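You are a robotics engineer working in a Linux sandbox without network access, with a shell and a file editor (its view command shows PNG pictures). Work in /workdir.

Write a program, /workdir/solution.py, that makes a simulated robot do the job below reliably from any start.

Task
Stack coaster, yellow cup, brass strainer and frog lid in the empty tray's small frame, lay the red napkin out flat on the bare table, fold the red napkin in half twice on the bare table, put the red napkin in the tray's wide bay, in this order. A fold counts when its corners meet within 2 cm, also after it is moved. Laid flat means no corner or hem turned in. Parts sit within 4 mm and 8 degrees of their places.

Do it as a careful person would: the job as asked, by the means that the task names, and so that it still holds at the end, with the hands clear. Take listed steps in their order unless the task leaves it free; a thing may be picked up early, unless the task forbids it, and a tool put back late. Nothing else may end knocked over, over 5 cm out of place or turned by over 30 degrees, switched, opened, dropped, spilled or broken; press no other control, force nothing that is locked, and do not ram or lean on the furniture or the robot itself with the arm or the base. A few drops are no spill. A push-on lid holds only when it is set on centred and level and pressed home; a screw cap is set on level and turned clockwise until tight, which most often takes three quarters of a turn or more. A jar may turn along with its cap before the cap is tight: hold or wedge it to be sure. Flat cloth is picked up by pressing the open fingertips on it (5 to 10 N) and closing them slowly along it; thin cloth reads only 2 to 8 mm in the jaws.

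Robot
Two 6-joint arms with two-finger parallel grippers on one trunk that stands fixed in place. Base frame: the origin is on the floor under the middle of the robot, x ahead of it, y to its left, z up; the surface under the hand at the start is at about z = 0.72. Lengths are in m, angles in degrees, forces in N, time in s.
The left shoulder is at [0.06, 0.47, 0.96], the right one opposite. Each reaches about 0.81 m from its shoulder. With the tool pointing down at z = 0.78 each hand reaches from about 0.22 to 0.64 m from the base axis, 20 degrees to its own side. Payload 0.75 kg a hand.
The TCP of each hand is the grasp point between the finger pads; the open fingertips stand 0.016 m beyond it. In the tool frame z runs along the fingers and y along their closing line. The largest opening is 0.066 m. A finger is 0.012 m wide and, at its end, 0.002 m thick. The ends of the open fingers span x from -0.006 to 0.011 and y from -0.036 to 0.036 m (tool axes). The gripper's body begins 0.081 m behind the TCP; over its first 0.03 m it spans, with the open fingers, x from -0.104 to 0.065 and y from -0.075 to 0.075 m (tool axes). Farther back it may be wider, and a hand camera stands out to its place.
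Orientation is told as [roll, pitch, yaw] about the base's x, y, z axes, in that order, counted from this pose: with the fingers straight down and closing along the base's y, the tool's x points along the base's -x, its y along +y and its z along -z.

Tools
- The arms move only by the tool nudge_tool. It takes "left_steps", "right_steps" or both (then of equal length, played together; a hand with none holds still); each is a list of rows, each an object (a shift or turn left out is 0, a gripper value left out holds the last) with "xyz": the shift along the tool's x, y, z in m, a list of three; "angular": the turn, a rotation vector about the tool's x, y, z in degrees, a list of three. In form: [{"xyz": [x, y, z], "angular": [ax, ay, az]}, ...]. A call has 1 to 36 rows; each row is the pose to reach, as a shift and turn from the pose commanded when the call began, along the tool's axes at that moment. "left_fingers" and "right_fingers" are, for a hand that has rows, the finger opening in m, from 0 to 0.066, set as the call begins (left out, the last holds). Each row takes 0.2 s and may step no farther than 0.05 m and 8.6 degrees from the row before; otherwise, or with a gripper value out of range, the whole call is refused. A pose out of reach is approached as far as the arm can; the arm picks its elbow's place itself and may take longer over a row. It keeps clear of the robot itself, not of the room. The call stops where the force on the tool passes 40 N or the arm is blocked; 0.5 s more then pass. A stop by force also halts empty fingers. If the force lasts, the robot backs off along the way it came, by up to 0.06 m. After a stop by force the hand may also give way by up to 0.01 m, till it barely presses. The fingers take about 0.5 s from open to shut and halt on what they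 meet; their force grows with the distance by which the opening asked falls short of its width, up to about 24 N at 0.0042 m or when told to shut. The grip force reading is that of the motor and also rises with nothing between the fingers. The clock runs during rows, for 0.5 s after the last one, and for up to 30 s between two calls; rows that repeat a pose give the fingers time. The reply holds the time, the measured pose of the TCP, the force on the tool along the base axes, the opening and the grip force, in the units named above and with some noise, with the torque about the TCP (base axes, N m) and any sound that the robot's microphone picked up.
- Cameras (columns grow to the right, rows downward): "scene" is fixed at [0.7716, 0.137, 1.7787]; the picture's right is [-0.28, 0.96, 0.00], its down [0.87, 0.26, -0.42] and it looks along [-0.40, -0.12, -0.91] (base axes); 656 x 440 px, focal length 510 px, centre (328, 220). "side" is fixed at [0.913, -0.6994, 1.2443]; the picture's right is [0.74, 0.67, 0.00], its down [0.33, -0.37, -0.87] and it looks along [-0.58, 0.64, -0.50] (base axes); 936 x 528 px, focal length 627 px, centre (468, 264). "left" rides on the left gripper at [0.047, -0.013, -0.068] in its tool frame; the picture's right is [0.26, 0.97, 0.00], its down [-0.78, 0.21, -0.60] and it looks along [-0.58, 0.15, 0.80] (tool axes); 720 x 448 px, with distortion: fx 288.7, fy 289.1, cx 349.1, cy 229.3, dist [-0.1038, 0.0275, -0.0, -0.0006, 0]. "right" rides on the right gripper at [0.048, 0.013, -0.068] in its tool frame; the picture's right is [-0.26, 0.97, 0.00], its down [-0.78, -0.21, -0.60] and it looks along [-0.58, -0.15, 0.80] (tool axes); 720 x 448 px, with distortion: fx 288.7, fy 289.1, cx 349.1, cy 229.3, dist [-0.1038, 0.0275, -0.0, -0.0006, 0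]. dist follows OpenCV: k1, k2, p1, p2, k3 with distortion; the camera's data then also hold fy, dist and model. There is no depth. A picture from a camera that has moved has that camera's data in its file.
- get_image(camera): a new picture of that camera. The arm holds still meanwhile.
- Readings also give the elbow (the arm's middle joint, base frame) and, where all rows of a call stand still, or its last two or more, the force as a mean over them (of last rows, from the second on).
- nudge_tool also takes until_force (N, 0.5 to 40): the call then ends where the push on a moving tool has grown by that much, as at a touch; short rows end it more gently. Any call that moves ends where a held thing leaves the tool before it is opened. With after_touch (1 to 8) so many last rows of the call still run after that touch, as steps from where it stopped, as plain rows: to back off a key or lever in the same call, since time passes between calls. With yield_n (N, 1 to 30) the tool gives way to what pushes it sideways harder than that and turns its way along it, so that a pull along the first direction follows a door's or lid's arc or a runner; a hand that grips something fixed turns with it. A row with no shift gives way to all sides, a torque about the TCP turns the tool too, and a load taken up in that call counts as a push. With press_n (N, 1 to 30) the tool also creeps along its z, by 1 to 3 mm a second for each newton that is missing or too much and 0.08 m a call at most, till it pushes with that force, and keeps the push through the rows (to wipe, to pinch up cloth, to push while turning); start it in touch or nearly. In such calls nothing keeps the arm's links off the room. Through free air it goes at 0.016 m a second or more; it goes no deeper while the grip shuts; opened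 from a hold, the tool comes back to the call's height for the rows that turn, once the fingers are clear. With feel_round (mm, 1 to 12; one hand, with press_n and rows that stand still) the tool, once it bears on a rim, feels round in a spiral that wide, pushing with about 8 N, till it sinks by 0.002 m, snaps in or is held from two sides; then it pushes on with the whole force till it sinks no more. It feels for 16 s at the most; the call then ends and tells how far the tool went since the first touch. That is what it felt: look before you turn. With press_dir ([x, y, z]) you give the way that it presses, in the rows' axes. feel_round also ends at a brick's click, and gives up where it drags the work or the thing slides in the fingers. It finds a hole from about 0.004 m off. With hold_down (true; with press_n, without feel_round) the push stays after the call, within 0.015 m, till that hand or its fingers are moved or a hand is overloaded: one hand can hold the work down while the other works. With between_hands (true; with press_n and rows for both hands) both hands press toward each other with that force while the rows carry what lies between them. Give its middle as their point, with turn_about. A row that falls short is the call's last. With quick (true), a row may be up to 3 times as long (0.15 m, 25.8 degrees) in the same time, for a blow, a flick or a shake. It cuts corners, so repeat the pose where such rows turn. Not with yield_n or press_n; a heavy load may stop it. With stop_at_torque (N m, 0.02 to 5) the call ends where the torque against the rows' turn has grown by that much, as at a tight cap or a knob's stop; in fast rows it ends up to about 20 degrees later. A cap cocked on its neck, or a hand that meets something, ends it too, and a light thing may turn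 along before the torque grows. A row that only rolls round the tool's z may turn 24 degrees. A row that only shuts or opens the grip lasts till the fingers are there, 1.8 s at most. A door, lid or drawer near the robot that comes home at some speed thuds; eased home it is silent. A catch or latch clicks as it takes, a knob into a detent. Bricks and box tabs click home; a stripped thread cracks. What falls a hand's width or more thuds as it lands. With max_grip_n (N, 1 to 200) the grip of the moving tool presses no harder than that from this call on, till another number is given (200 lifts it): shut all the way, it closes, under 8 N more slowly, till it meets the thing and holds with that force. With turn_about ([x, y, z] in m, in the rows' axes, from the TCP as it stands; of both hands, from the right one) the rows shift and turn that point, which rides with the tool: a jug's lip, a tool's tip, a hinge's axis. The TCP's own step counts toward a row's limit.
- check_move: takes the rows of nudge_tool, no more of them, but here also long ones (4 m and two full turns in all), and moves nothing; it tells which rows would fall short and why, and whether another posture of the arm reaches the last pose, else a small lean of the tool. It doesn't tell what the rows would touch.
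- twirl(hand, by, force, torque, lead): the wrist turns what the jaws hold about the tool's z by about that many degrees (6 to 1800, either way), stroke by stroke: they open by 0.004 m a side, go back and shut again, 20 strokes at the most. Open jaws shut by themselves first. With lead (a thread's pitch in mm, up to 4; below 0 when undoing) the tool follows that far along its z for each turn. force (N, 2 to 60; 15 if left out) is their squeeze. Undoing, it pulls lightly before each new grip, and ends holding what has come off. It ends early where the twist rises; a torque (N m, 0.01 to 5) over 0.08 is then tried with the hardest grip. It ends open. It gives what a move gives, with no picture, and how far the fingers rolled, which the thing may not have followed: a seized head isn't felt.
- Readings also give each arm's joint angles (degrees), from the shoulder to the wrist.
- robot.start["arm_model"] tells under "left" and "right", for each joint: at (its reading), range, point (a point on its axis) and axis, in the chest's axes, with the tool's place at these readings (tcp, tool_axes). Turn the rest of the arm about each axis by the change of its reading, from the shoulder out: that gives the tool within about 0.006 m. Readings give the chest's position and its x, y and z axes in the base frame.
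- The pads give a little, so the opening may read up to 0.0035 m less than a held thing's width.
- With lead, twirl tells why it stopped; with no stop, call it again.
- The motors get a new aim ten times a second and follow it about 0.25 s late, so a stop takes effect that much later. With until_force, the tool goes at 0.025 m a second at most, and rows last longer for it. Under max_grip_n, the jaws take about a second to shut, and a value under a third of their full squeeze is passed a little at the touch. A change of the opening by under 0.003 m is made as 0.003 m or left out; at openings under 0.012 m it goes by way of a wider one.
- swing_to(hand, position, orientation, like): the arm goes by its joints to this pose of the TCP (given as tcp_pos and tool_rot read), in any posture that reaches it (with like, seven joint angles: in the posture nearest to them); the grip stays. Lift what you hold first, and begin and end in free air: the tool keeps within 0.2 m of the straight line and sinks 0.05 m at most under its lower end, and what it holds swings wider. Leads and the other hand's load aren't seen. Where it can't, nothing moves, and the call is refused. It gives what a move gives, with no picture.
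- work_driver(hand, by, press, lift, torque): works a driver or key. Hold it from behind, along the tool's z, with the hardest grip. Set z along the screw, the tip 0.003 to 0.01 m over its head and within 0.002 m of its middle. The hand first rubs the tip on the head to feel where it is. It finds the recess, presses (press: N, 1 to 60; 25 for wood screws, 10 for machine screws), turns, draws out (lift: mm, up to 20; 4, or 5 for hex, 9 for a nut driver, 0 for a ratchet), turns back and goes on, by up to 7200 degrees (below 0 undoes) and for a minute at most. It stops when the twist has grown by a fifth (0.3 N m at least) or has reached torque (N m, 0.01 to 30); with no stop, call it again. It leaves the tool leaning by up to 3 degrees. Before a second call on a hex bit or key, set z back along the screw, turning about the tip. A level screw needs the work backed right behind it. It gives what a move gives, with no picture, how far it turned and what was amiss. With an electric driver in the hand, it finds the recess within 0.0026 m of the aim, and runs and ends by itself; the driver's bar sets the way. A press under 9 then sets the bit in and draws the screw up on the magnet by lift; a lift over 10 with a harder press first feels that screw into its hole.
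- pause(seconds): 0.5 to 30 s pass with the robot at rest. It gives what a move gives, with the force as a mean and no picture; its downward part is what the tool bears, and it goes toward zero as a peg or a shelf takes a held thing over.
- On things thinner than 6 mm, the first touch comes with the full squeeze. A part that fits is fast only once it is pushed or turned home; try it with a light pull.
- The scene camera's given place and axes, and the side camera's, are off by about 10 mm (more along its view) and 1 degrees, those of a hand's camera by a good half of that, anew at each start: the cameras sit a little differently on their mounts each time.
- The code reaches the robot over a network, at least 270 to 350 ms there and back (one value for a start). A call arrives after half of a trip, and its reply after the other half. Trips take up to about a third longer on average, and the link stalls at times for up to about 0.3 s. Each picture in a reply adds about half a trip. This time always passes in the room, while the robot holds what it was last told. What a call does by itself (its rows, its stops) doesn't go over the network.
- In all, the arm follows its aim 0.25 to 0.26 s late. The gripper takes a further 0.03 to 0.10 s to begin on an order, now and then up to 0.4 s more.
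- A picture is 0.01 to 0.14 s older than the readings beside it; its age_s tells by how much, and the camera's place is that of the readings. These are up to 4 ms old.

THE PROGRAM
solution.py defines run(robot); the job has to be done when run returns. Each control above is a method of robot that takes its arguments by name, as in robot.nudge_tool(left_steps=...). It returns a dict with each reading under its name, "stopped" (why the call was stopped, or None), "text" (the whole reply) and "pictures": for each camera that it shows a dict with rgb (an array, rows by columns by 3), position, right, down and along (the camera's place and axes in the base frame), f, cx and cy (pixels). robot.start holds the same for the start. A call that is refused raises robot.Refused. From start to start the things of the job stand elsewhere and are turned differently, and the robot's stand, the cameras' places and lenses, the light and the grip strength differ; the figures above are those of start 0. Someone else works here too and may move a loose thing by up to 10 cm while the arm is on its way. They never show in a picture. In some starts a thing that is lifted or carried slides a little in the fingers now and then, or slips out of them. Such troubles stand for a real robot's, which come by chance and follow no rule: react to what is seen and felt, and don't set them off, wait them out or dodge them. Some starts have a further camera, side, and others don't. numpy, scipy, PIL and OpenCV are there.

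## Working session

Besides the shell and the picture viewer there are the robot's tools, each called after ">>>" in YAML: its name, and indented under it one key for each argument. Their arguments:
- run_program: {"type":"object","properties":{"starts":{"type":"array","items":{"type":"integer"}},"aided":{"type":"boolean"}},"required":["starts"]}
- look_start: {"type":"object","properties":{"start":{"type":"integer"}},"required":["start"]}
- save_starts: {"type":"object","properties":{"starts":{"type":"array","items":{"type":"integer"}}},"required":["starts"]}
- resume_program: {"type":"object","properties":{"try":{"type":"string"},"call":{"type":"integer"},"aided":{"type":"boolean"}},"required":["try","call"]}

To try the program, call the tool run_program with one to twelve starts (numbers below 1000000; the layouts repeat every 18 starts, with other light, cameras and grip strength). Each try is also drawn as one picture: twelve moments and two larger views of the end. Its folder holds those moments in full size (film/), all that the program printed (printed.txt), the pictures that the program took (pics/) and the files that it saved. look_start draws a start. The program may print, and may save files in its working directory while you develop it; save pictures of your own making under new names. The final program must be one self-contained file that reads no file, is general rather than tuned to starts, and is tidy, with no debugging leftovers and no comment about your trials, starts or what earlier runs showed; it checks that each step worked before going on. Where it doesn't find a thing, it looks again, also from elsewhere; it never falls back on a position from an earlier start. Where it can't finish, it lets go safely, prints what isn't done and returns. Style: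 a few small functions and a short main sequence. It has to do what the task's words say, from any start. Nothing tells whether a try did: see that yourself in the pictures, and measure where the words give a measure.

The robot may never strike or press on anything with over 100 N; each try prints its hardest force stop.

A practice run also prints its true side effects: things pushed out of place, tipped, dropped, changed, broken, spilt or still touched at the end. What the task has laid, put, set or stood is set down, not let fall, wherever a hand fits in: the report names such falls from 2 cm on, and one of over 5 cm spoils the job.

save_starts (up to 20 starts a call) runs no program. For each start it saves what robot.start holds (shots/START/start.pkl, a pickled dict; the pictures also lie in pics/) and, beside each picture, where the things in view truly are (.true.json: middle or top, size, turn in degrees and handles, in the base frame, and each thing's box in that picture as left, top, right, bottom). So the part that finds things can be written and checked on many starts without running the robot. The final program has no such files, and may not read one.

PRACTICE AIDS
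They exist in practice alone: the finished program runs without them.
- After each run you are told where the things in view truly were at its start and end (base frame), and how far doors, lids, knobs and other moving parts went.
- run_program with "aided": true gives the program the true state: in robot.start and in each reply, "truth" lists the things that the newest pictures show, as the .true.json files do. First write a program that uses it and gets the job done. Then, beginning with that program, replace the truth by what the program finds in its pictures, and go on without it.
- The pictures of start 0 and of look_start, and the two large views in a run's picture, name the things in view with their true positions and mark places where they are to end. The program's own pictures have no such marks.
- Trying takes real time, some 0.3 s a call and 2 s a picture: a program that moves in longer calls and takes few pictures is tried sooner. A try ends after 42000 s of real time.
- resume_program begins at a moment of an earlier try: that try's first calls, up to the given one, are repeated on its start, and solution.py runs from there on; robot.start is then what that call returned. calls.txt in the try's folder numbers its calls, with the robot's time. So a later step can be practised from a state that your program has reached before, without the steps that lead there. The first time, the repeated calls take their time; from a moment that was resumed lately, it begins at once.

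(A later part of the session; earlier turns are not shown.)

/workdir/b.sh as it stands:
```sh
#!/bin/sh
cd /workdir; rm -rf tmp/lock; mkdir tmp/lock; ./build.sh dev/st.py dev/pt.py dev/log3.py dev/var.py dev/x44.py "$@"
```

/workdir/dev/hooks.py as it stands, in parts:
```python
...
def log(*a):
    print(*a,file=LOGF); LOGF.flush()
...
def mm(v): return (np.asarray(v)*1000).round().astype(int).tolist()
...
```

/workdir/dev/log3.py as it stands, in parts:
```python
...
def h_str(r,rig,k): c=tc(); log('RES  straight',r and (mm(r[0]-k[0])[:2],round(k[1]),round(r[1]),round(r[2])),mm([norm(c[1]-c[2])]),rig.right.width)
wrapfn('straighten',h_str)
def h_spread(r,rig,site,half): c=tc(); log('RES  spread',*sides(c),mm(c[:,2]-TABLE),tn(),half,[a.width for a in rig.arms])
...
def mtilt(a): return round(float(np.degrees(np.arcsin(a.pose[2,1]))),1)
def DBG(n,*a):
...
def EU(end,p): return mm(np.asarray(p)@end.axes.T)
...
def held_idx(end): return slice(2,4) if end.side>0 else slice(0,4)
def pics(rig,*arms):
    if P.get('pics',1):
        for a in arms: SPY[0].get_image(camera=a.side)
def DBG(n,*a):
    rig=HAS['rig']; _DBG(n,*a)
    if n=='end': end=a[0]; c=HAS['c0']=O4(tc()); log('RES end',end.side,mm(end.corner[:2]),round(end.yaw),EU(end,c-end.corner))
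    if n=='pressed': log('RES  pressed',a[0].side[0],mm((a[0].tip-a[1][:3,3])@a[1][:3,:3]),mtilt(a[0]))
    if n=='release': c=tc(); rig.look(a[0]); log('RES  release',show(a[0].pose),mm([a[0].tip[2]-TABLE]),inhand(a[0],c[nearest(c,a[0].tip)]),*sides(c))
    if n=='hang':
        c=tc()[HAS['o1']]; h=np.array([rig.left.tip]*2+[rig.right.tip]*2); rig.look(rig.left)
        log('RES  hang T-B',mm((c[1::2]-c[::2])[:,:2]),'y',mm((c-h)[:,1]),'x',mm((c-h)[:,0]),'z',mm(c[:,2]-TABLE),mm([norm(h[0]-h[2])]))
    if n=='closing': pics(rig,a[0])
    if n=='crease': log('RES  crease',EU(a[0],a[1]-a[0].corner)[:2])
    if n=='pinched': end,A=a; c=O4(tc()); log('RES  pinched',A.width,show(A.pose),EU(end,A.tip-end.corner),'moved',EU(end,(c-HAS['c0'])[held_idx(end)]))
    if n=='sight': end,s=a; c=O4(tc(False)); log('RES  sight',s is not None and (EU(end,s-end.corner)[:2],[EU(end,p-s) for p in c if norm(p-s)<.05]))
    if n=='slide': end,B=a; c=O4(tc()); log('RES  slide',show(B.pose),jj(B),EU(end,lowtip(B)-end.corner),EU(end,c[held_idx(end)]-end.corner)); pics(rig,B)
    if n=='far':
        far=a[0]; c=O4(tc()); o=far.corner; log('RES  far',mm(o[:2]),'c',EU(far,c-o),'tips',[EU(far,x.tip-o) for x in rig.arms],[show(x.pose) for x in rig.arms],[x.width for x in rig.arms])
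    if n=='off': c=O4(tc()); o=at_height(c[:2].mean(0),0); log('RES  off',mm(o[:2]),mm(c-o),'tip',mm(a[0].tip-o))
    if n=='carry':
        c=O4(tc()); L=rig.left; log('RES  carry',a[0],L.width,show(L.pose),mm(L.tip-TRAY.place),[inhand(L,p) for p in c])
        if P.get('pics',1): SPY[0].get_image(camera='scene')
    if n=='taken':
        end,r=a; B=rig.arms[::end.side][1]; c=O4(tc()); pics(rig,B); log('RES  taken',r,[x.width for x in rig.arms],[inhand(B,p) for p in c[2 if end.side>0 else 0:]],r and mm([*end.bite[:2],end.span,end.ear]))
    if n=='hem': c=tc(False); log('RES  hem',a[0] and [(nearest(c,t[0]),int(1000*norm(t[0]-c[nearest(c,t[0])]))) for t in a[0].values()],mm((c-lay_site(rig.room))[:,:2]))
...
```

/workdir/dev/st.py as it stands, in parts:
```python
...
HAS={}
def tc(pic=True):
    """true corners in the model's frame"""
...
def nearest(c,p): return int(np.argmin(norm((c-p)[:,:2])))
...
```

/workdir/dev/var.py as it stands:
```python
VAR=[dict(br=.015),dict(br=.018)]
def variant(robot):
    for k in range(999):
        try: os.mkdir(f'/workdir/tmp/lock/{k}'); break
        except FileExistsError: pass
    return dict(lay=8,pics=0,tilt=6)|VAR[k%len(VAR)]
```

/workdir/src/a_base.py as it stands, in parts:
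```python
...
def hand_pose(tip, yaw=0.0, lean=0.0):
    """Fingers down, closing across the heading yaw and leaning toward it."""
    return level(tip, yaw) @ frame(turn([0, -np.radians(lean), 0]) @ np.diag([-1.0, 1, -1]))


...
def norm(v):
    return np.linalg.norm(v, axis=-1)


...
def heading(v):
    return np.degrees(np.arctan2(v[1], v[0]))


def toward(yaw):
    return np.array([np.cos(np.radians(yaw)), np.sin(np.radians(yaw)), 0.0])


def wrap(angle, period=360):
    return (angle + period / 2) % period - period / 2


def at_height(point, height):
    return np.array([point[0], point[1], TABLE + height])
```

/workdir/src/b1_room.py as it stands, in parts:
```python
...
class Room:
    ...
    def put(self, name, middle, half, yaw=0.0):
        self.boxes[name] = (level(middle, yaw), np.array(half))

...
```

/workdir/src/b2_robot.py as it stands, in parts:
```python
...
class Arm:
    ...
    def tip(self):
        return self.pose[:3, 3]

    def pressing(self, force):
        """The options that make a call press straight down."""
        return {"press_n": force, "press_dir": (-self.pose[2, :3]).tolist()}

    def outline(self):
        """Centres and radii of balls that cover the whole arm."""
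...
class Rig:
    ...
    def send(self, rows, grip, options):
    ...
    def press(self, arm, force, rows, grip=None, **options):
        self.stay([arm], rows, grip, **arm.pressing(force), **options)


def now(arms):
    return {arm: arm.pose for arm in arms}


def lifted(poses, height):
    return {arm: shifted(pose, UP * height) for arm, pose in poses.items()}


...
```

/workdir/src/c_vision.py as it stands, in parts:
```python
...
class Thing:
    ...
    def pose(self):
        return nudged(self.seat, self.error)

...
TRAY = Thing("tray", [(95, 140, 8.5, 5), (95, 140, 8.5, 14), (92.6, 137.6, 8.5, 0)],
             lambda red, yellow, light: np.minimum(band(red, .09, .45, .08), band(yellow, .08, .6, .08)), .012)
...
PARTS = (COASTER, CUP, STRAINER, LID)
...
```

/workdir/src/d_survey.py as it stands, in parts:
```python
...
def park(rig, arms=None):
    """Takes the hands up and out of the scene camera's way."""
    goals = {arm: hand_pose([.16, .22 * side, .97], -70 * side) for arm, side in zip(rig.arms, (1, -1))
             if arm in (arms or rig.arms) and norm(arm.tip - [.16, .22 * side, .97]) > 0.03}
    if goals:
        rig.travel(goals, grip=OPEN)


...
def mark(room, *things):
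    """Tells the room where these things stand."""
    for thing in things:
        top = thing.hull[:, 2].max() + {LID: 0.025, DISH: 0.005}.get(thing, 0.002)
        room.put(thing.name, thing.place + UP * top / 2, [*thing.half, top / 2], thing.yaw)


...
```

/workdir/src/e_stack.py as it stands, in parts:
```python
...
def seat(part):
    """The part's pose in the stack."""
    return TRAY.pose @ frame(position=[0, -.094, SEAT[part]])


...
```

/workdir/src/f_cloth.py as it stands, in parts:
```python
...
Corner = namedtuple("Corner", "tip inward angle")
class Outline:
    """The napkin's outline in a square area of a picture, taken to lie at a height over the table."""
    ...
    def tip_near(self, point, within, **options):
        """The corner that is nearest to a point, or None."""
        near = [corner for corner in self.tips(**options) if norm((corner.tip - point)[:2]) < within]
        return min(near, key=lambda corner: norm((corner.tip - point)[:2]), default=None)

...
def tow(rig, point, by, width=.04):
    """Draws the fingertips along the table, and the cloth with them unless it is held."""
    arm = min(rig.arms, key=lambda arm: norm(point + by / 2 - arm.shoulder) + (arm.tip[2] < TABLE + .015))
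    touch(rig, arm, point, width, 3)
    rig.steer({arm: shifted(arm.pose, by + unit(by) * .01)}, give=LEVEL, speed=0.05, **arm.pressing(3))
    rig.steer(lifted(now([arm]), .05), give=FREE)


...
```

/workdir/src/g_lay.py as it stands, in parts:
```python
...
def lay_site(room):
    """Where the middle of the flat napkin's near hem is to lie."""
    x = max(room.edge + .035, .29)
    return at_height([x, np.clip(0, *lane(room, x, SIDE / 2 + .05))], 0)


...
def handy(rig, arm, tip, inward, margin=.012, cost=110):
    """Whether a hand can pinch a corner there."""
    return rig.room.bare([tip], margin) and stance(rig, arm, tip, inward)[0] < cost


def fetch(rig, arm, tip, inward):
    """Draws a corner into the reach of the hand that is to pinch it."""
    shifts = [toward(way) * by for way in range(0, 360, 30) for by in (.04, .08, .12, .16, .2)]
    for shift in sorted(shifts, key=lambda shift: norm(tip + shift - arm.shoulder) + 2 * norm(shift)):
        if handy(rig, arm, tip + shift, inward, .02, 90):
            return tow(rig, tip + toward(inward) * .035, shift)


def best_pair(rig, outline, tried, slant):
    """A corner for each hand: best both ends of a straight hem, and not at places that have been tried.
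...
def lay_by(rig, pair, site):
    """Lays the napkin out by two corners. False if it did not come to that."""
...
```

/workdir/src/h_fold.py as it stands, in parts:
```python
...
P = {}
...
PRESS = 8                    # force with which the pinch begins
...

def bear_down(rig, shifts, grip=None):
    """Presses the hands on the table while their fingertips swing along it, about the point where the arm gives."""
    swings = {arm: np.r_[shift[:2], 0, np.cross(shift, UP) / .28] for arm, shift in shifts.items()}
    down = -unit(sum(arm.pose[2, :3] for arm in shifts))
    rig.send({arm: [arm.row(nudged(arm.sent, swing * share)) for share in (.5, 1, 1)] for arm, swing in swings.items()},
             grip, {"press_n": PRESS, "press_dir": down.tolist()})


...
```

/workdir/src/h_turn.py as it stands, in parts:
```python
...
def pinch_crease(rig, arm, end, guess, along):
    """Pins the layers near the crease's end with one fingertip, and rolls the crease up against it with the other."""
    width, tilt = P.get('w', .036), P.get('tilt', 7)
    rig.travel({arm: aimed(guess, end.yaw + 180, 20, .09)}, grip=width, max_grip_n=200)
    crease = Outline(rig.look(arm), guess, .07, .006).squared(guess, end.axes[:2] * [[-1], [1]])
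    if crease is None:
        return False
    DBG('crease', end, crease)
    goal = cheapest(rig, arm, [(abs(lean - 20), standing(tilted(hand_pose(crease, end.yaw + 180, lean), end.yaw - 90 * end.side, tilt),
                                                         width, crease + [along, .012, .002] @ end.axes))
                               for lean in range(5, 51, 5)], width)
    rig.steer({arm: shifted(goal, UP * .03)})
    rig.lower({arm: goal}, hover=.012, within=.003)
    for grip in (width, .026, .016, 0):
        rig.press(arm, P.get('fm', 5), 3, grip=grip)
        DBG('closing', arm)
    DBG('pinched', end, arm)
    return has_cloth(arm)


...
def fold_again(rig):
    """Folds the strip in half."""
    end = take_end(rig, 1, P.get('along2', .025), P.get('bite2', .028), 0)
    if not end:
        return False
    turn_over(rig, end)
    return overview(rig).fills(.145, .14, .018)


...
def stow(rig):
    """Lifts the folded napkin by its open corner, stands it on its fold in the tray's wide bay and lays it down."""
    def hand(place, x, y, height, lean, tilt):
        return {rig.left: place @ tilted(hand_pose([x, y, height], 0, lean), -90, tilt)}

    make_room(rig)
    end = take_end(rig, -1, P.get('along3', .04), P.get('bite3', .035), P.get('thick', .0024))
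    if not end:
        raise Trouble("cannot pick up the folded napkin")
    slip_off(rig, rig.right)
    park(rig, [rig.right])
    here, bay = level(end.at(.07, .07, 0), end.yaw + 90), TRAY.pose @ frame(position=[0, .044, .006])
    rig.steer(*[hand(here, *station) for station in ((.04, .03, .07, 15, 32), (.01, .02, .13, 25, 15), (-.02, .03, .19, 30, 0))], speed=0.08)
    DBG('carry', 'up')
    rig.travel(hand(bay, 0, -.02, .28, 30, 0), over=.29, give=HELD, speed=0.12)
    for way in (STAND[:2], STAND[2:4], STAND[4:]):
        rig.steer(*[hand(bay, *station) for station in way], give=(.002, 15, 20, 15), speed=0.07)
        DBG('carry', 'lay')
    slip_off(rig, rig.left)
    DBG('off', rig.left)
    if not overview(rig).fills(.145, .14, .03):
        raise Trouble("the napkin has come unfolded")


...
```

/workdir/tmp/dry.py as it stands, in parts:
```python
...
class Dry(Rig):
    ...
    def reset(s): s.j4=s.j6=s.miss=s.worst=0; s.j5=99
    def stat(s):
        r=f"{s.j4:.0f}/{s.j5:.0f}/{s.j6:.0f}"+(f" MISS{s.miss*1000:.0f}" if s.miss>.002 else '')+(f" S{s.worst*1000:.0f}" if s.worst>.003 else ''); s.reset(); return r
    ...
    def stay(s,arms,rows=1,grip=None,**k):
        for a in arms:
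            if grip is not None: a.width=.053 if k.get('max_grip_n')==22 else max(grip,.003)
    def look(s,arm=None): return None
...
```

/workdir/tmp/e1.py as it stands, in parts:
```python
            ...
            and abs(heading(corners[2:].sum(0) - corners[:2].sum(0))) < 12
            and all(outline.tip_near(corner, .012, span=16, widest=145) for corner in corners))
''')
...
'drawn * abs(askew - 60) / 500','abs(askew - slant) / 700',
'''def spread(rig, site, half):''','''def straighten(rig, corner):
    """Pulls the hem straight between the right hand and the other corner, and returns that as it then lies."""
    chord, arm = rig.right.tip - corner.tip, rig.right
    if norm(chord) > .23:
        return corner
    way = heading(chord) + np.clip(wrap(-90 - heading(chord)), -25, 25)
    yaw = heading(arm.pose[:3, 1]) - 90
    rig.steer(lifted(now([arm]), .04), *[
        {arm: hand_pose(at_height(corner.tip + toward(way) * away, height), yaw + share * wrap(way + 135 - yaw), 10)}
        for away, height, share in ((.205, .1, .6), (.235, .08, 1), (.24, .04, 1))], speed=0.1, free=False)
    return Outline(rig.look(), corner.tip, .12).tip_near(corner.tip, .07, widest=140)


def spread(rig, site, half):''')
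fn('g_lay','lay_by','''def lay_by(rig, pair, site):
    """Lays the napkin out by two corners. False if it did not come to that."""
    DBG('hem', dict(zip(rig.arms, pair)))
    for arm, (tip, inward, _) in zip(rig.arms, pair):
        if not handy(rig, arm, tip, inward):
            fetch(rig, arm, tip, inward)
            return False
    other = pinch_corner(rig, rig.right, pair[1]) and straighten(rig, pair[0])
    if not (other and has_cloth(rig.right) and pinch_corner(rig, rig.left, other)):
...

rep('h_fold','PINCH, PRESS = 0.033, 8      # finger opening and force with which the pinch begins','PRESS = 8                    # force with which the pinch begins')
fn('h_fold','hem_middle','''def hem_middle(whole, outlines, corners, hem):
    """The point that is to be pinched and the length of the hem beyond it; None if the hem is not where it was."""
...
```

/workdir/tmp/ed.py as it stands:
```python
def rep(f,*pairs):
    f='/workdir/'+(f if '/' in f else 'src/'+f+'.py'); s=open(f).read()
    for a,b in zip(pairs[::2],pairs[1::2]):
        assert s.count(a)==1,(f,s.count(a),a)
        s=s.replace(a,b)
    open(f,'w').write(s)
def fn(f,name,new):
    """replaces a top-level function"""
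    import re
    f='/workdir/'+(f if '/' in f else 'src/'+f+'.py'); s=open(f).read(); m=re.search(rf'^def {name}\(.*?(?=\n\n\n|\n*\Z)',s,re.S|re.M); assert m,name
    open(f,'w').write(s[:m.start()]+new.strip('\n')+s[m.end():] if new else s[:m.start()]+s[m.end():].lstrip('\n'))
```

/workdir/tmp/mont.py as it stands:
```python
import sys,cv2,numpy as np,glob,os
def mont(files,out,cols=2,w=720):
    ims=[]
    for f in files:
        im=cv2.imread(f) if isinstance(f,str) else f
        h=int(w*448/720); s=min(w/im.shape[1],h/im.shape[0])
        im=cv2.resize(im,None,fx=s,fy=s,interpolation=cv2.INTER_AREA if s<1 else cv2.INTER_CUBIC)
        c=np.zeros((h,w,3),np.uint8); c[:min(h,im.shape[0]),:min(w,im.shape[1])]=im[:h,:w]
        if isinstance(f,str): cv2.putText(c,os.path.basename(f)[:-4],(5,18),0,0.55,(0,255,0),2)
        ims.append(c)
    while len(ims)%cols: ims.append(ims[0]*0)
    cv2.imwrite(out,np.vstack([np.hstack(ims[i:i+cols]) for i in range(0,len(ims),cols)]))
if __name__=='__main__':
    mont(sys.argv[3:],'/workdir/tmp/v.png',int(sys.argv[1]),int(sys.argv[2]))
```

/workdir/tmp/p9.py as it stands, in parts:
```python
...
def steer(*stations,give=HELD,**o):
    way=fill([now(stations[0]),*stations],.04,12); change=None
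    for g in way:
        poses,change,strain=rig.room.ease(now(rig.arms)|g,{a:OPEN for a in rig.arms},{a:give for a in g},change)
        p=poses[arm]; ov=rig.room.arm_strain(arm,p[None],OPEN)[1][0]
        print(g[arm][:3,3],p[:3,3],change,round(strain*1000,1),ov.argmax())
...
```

```bash
cd /workdir/tmp; cat > e218.py <<'EOF'
from ed import *
fn('g_lay','straighten','''
def straighten(rig, corner):
    """Pulls the hem straight between the right hand and its other corner, and that away from the table's edge.

    Returns the other corner as it then lies, or None.
    """
    arm = rig.right
    for away, height in ((.205, .1), (.18, .17), (.205, .1)):
        chord, brink = arm.tip - corner.tip, rig.room.edge - .005 - corner.tip[0]
        if norm(chord) > .23 and brink < 0:
            break
        way, yaw = heading(chord) + np.clip(wrap(-40 - heading(chord)), -25, 25), heading(arm.pose[:3, 1]) - 90
        start = corner.tip + toward(way) * (1.3 * brink + .04) * (brink > 0)
        rig.steer(lifted(now([arm]), .04), *[
            {arm: hand_pose(at_height(start + toward(way) * away, height), yaw + share * wrap(way + 135 - yaw), 10)}
            for away, height, share in ((away, height, .6), (.235, .08, 1), (.24, .04, 1))], speed=0.1, free=False)
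        corner = Outline(rig.look(), corner.tip, .18).tip_near(start + toward(way - 90) * .04, .1, widest=125)
        DBG('pulled', corner, way)
        if not corner:
            break
    return corner
''')
fn('g_lay','fetch','''
def fetch(rig, arm, tip, inward):
    """Draws a corner over the bare table into the reach of the hand that is to pinch it."""
    point, shifts = tip + toward(inward) * .035, [toward(way) * by for way in range(0, 360, 20) for by in np.arange(.04, .21, .02)]
    for shift in sorted(shifts, key=lambda shift: norm(tip + shift - arm.shoulder) + 2 * norm(shift)):
        if handy(rig, arm, tip + shift, inward, .02, 100):
            bare = [place for place in np.linspace(point, point + toward(inward) * .1, 6) if rig.room.bare([place], .025)]
            return bare and tow(rig, bare[0], shift)
''')
rep('g_lay','''    for arm, (tip, inward, _) in zip(rig.arms, pair):
        if not handy(rig, arm, tip, inward):
''','''    for arm, (tip, inward, _), least in zip(rig.arms, pair, (rig.room.edge + .02, 0)):
        if not handy(rig, arm, np.maximum(tip, [least, -1, 0]), inward):
''',
'all(outline.tip_near(corner, .012, span=16, widest=145) for corner in corners))','all(outline.tip_near(corner, .012, span=16, widest=145) for corner in corners))')
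rep('h_fold','def bear_down(rig, shifts, grip=None):','def bear_down(rig, shifts, grip=None, force=8):','{"press_n": PRESS,','{"press_n": force,','PRESS = 8                    # force with which the pinch begins\n','')
rep('h_turn','''    for grip in (width, .026, .016, 0):
        rig.press(arm, P.get('fm', 5), 3, grip=grip)
''','''    for grip, shift in ((width, .005), (.026, .005), (.016, .007), (0, 0)):
        bear_down(rig, {arm: -end.axes[1] * shift * P.get('sh', 1)}, grip, P.get('fm', 5))
''',"width, tilt = P.get('w', .036), P.get('tilt', 7)","width, tilt = P.get('w', .036), P.get('tilt', 3.5) - end.side * P.get('dt', 1)",
"P.get('bite2', .028)","P.get('bite2', .035)","P.get('thick', .0024)","P.get('thick', .00225)")
rep('dev/log3.py',"    if n=='closing': pics(rig,a[0])","    if n=='closing': HAS.setdefault('cl',[]).append((mm(a[0].tip-TRAY.place),mtilt(a[0]))); pics(rig,a[0])\n    if n=='pulled': c=tc(False); log('RES  pulled',round(a[1]),a[0] and (nearest(c,a[0][0]),mm(a[0][0]-c[nearest(c,a[0][0])]),round(a[0][1]),round(a[0][2])),mm([norm(c[1]-c[2]),c[1][0]-rig.room.edge]),mm((c-lay_site(rig.room))[:,:2]))",
"'moved',EU(end,(c-HAS['c0'])[held_idx(end)]))","'moved',EU(end,(c-HAS['c0'])[held_idx(end)]),[(EU(end,np.array(t)/1000+TRAY.place-end.corner)[1],m) for t,m in HAS.pop('cl')])")
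EOF
python3 e218.py; cd ..; grep -n "def mm" -A3 dev/*.py | head; sed -i '1s/.*/VAR=[dict(tilt=3.5,dt=1),dict(tilt=6,dt=0)]/; s/dict(lay=8,pics=0,tilt=6)/dict(lay=6,pics=0)/' dev/var.py; cat dev/var.py; ./b.sh; cat tmp/dry.py | head -50; timeout 500 python3 tmp/dry3.py 0 12
```

```text
dev/hooks.py:110:def mm(v): return (np.asarray(v)*1000).round().astype(int).tolist()
dev/hooks.py-111-def loc(v,psi): return mm(np.asarray(v)@level([0,0,0],psi)[:3,:3])
dev/hooks.py-112-def show(P):
dev/hooks.py-113-    z=P[:3,2]; return f"hd{heading(P[:3,1])-90:.0f} t{np.degrees(np.arccos(min(1,-z[2]))):.0f}>{heading(z):.0f}"
--
dev/x6.py:1:def mm(v): return (np.asarray(v)*1000).round().astype(int).tolist()
dev/x6.py-2-def loc(v,psi): return mm(np.asarray(v)@level([0,0,0],psi)[:3,:3])
dev/x6.py-3-def f1a(R,rig,mid=(.385,.035),psi=-40,far=(.14,.085),**k):
dev/x6.py-4-    L,A=rig.arms; c=nap(R)
VAR=[dict(tilt=3.5,dt=1),dict(tilt=6,dt=0)]
def variant(robot):
    for k in range(999):
        try: os.mkdir(f'/workdir/tmp/lock/{k}'); break
        except FileExistsError: pass
    return dict(lay=6,pics=0)|VAR[k%len(VAR)]
2243 solution.py
import sys,os; sys.path.insert(0,'tmp')
from lib import *
class Dry(Rig):
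    def __init__(s,n):
        Rig.__init__(s,Fake(startof(n))); T=truth(n); s.reset()
        for k,th in NAMES.items():
            th.put(level([*T[k]['centre'][:2],TABLE],wrap(T[k]['yaw']+90,90 if th is DISH else 180)))
        mark(s.room,TRAY,DISH); s.room.edge=TRAY.place[0]-.128; s.room.put('crate',at_height(TRAY.place+[.344,.231,0],.155),[.203,.203,.158])
    def reset(s): s.j4=s.j6=s.miss=s.worst=0; s.j5=99
    def stat(s):
        r=f"{s.j4:.0f}/{s.j5:.0f}/{s.j6:.0f}"+(f" MISS{s.miss*1000:.0f}" if s.miss>.002 else '')+(f" S{s.worst*1000:.0f}" if s.worst>.003 else ''); s.reset(); return r
    def ease(s,*a,**k):
        e,w=Rig.ease(s,*a,**k)
        if not any(a[1]): return e,w
        s.worst=max(s.worst,w)
        if w>.003 and not k.get('alone') and os.environ.get('V'):
            for i,g in enumerate(e):
                G={**now(s.arms),**g}; P={x:p[None] for x,p in G.items()}; W={x:x.width for x in G}; t=s.room.strain(P,W,G)[0]
                if t.max()>.003:
                    nb=len(Room.RADII); names=['span','near','bend','roll','wedge']+['table']*(nb-6)+[f'{b}{j}' for b in s.room.boxes for j in range(nb)]
                    names=[x.side[0]+':'+n for x in G for n in names]+[f'arms{j}' for j in range(nb)]
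                    print('   ',i,len(e),[(names[j],round(t[j]*1000)) for j in np.argsort(-t)[:3]],[(p[:3,3].round(3).tolist(),round(heading(p[:3,1])-90),round(np.degrees(np.arccos(-p[2,2]))),round(heading(p[:3,2]))) for p in G.values()])
        return e,w
    def move(s,*st,speed=.14,grip=None,**k):
        for g in fill([now(st[0]),*st],.02,4):
            for a,p in g.items():
                a.joints,m=a.solve(p,a.joints); d=np.degrees(a.joints); s.miss=max(s.miss,m); s.j4=max(s.j4,abs(d[3])); s.j5=min(s.j5,d[4]); s.j6=max(s.j6,abs(d[5]))
                if grip is not None: a.width=max(grip,.003)
        return True
    def stay(s,arms,rows=1,grip=None,**k):
        for a in arms:
            if grip is not None: a.width=.053 if k.get('max_grip_n')==22 else max(grip,.003)
    def look(s,arm=None): return None
def still_there(*a): return True
def in_hand(*a): pass
if __name__=='__main__':
  import lib; lib.still_there=still_there; lib.in_hand=in_hand
  for n in map(int,sys.argv[1:] or range(18)):
    r=Dry(n); o=[]
    try:
        park(r); tour(r); o.append('tour '+r.stat()); mark(r.room,*PARTS)
        for p in PARTS:
            del r.room.boxes[p.name]; c,*plan=plan_grip(r,p,p.pose,seat(p))
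            if c>=NO_WAY: o.append(p.name[:3]+' NOWAY'); p.put(seat(p))
            else: shift(r,p,seat(p),*plan); o.append(f"{p.name[:3]} {plan[0].side[0]}{plan[1]},{plan[2]:.0f},{plan[3]:.0f} "+r.stat())
            mark(r.room,p)
        park(r); r.reset()
        class O: middle=DISH.place
        lib.overview=lambda *a:O; draw_out(r,lay_site(r.room)); o.append('draw '+r.stat()+str(r.right.tip[:2].round(2)))
    except Trouble as e: o.append(str(e)+r.stat())Traceback (most recent call last):
  File "/workdir/src/b2_robot.py", line 215, in send
    reply = self.robot.nudge_tool(**call)
            ^^^^^^^^^^^^^^^^^^^^^
AttributeError: 'Fake' object has no attribute 'nudge_tool'

During handling of the above exception, another exception occurred:

Traceback (most recent call last):
  File "/workdir/tmp/dry3.py", line 25, in <module>
    end=take_end(r,1,.025,.028,0); turn_over(r,end); OUT.append('off '+r.stat()); y=r.right.tip[1]-.008; park(r); OUT.append('\n    y%.3f'%y); r.reset()
  File "/workdir/src/h_turn.py", line 113, in take_end
    taken = pinch_crease(rig, lifter, end, crease, along) and take_corner(rig, taker, lifter, end, bite)
            ~~~~~~~~~~~~^^^^^^^^^^^^^^^^^^^^^^^^^^^^^^^^^
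  File "/workdir/src/h_turn.py", line 57, in pinch_crease
    bear_down(rig, {arm: -end.axes[1] * shift * P.get('sh', 1)}, grip, P.get('fm', 5))
    ~~~~~~~~~^^^^^^^^^^^^^^^^^^^^^^^^^^^^^^^^^^^^^^^^^^^^^^^^^^^^^^^^^^^^^^^^^^^^^^^^^
  File "/workdir/src/h_fold.py", line 73, in bear_down
    rig.send({arm: [arm.row(nudged(arm.sent, swing * share)) for share in (.5, 1, 1)] for arm, swing in swings.items()},
    ~~~~~~~~^^^^^^^^^^^^^^^^^^^^^^^^^^^^^^^^^^^^^^^^^^^^^^^^^^^^^^^^^^^^^^^^^^^^^^^^^^^^^^^^^^^^^^^^^^^^^^^^^^^^^^^^^^^^
  File "/workdir/src/b2_robot.py", line 216, in send
    except self.robot.Refused as refusal:
           ^^^^^^^^^^^^^^^^^^
AttributeError: 'Fake' object has no attribute 'Refused'
```

```bash
cd /workdir; python3 - <<'EOF'
s=open('tmp/dry.py').read()
s=s.replace("    def look(s,arm=None): return None\n","    def look(s,arm=None): return None\n    def send(s,rows,grip,o): s.stay(list(rows),grip=grip)\n")
open('tmp/dry.py','w').write(s)
EOF
cat > tmp/dry4.py <<'EOF'
import sys,os; sys.path.insert(0,'tmp')
import lib
from dry import *
def show(P):
    z=P[:3,2]; return f'hd{heading(P[:3,1])-90:.0f} t{np.degrees(np.arccos(min(1,-z[2]))):.0f}>{heading(z):.0f}'
C={}
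class FO:
    def __init__(s,*a): pass
    def tip_near(s,p,w,**k): return Corner(at_height(p,0),8,90) if w>.05 else Corner(p,0,90)
lib.Outline=FO; OUT=[]
def dbg(n,*a):
    if n in('pulled','pressed','release'): OUT.append(n[:4]+' '+C['r'].stat()+' '+show((a[0] if n!='pulled' else C['r'].right).pose))
lib.DBG=dbg
for n in map(int,sys.argv[1:] or range(18)):
    r=C['r']=Dry(n); OUT.clear()
    for p in PARTS: p.put(seat(p)); mark(r.room,p)
    try:
        park(r); r.reset(); s=lay_site(r.room); OUT.append(str(s[:2].round(3)))
        OUT.append(str(lay_by(r,[Corner(s+[.015,.015,0],20,90),Corner(s+[.155,-.085,0],108,90)],s)))
    except Trouble as e: OUT.append(str(e)+r.stat())
    print(n,' | '.join(OUT))
EOF
(timeout 550 python3 tmp/dry4.py 0 2 3 5 6 9 12 16 17 &  timeout 500 python3 tmp/dry3.py 0 12 16; wait)
```

```text
0 [ 0.292 -0.011] | pres 11/53/73 hd-252 t10>108 | pull 11/54/73 hd-265 t10>95 | pres 36/56/103 hd8 t30>8 | rele 42/24/103 hd-45 t15>135 | True
2 [0.392 0.011] | pres 47/51/91 hd-267 t40>93 | pull 47/52/90 hd-268 t20>66 | pres 43/54/98 hd8 t35>8 | rele 43/30/98 hd-45 t15>135 | True
3 [0.342 0.059] | pres 40/51/83 hd-262 t35>98 | pull 40/52/83 hd-266 t17>76 | pres 50/47/112 hd8 t35>8 | rele 49/24/111 hd-45 t15>135 | True
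5 [0.292 0.022] | pres 11/58/69 hd-252 t10>108 | pull 10/59/69 hd-265 t10>95 | pres 39/51/107 hd8 t30>8 | rele 44/23/106 hd-45 t15>135 | True
6 [ 0.29  -0.005] | pres 11/54/72 hd-252 t10>108 | pull 11/55/72 hd-265 t10>95 | pres 31/55/99 hd8 t25>8 | rele 40/24/98 hd-46 t17>130 | True
9 [ 0.292 -0.104] | pres 14/45/85 hd-252 t10>108 | pull 13/46/84 hd-265 t10>95 | pres 32/49/71 hd-22 t30>-22 | rele 57/19/79 hd-45 t15>135 | True
12 [0.392 0.1  ] | False
16 [ 0.29  -0.064] | pres 13/48/79 hd-252 t10>108 | pull 13/49/79 hd-265 t10>95 | pres 34/63/94 hd3 t30>3 | rele 52/19/94 hd-45 t15>135 | True
17 [0.29 0.  ] | pres 11/54/72 hd-252 t10>108 | pull 11/55/72 hd-265 t10>95 | pres 31/54/99 hd8 t25>8 | rele 39/24/98 hd-45 t15>135 | True
0 [0.33  0.027] | pin hd-90 t20>-83 | sli hd-26 t58>96 | sli | sli | far | far | far | far | off | 
    y0.019 | pin hd-270 t20>78 | sli hd44 t56>-95 | sli | sli | up | lay | lay | lay | off
12 [0.373 0.12 ] | pin hd-90 t20>-83 | sli hd-47 t58>92 | sli | sli | far | far | far | far | off | 
    y0.060 | pin hd90 t20>78 | sli hd26 t58>-92 | sli | sli | up | lay | lay | lay | off
16 [ 0.305 -0.026] | pin hd-90 t30>-86 | sli hd-26 t58>96 | sli | sli | far | far | far | far | off | 
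    y0.007 | pin hd-270 t16>74 | sli hd24 t54>-96 | sli | sli | up | lay | lay | lay | off
```

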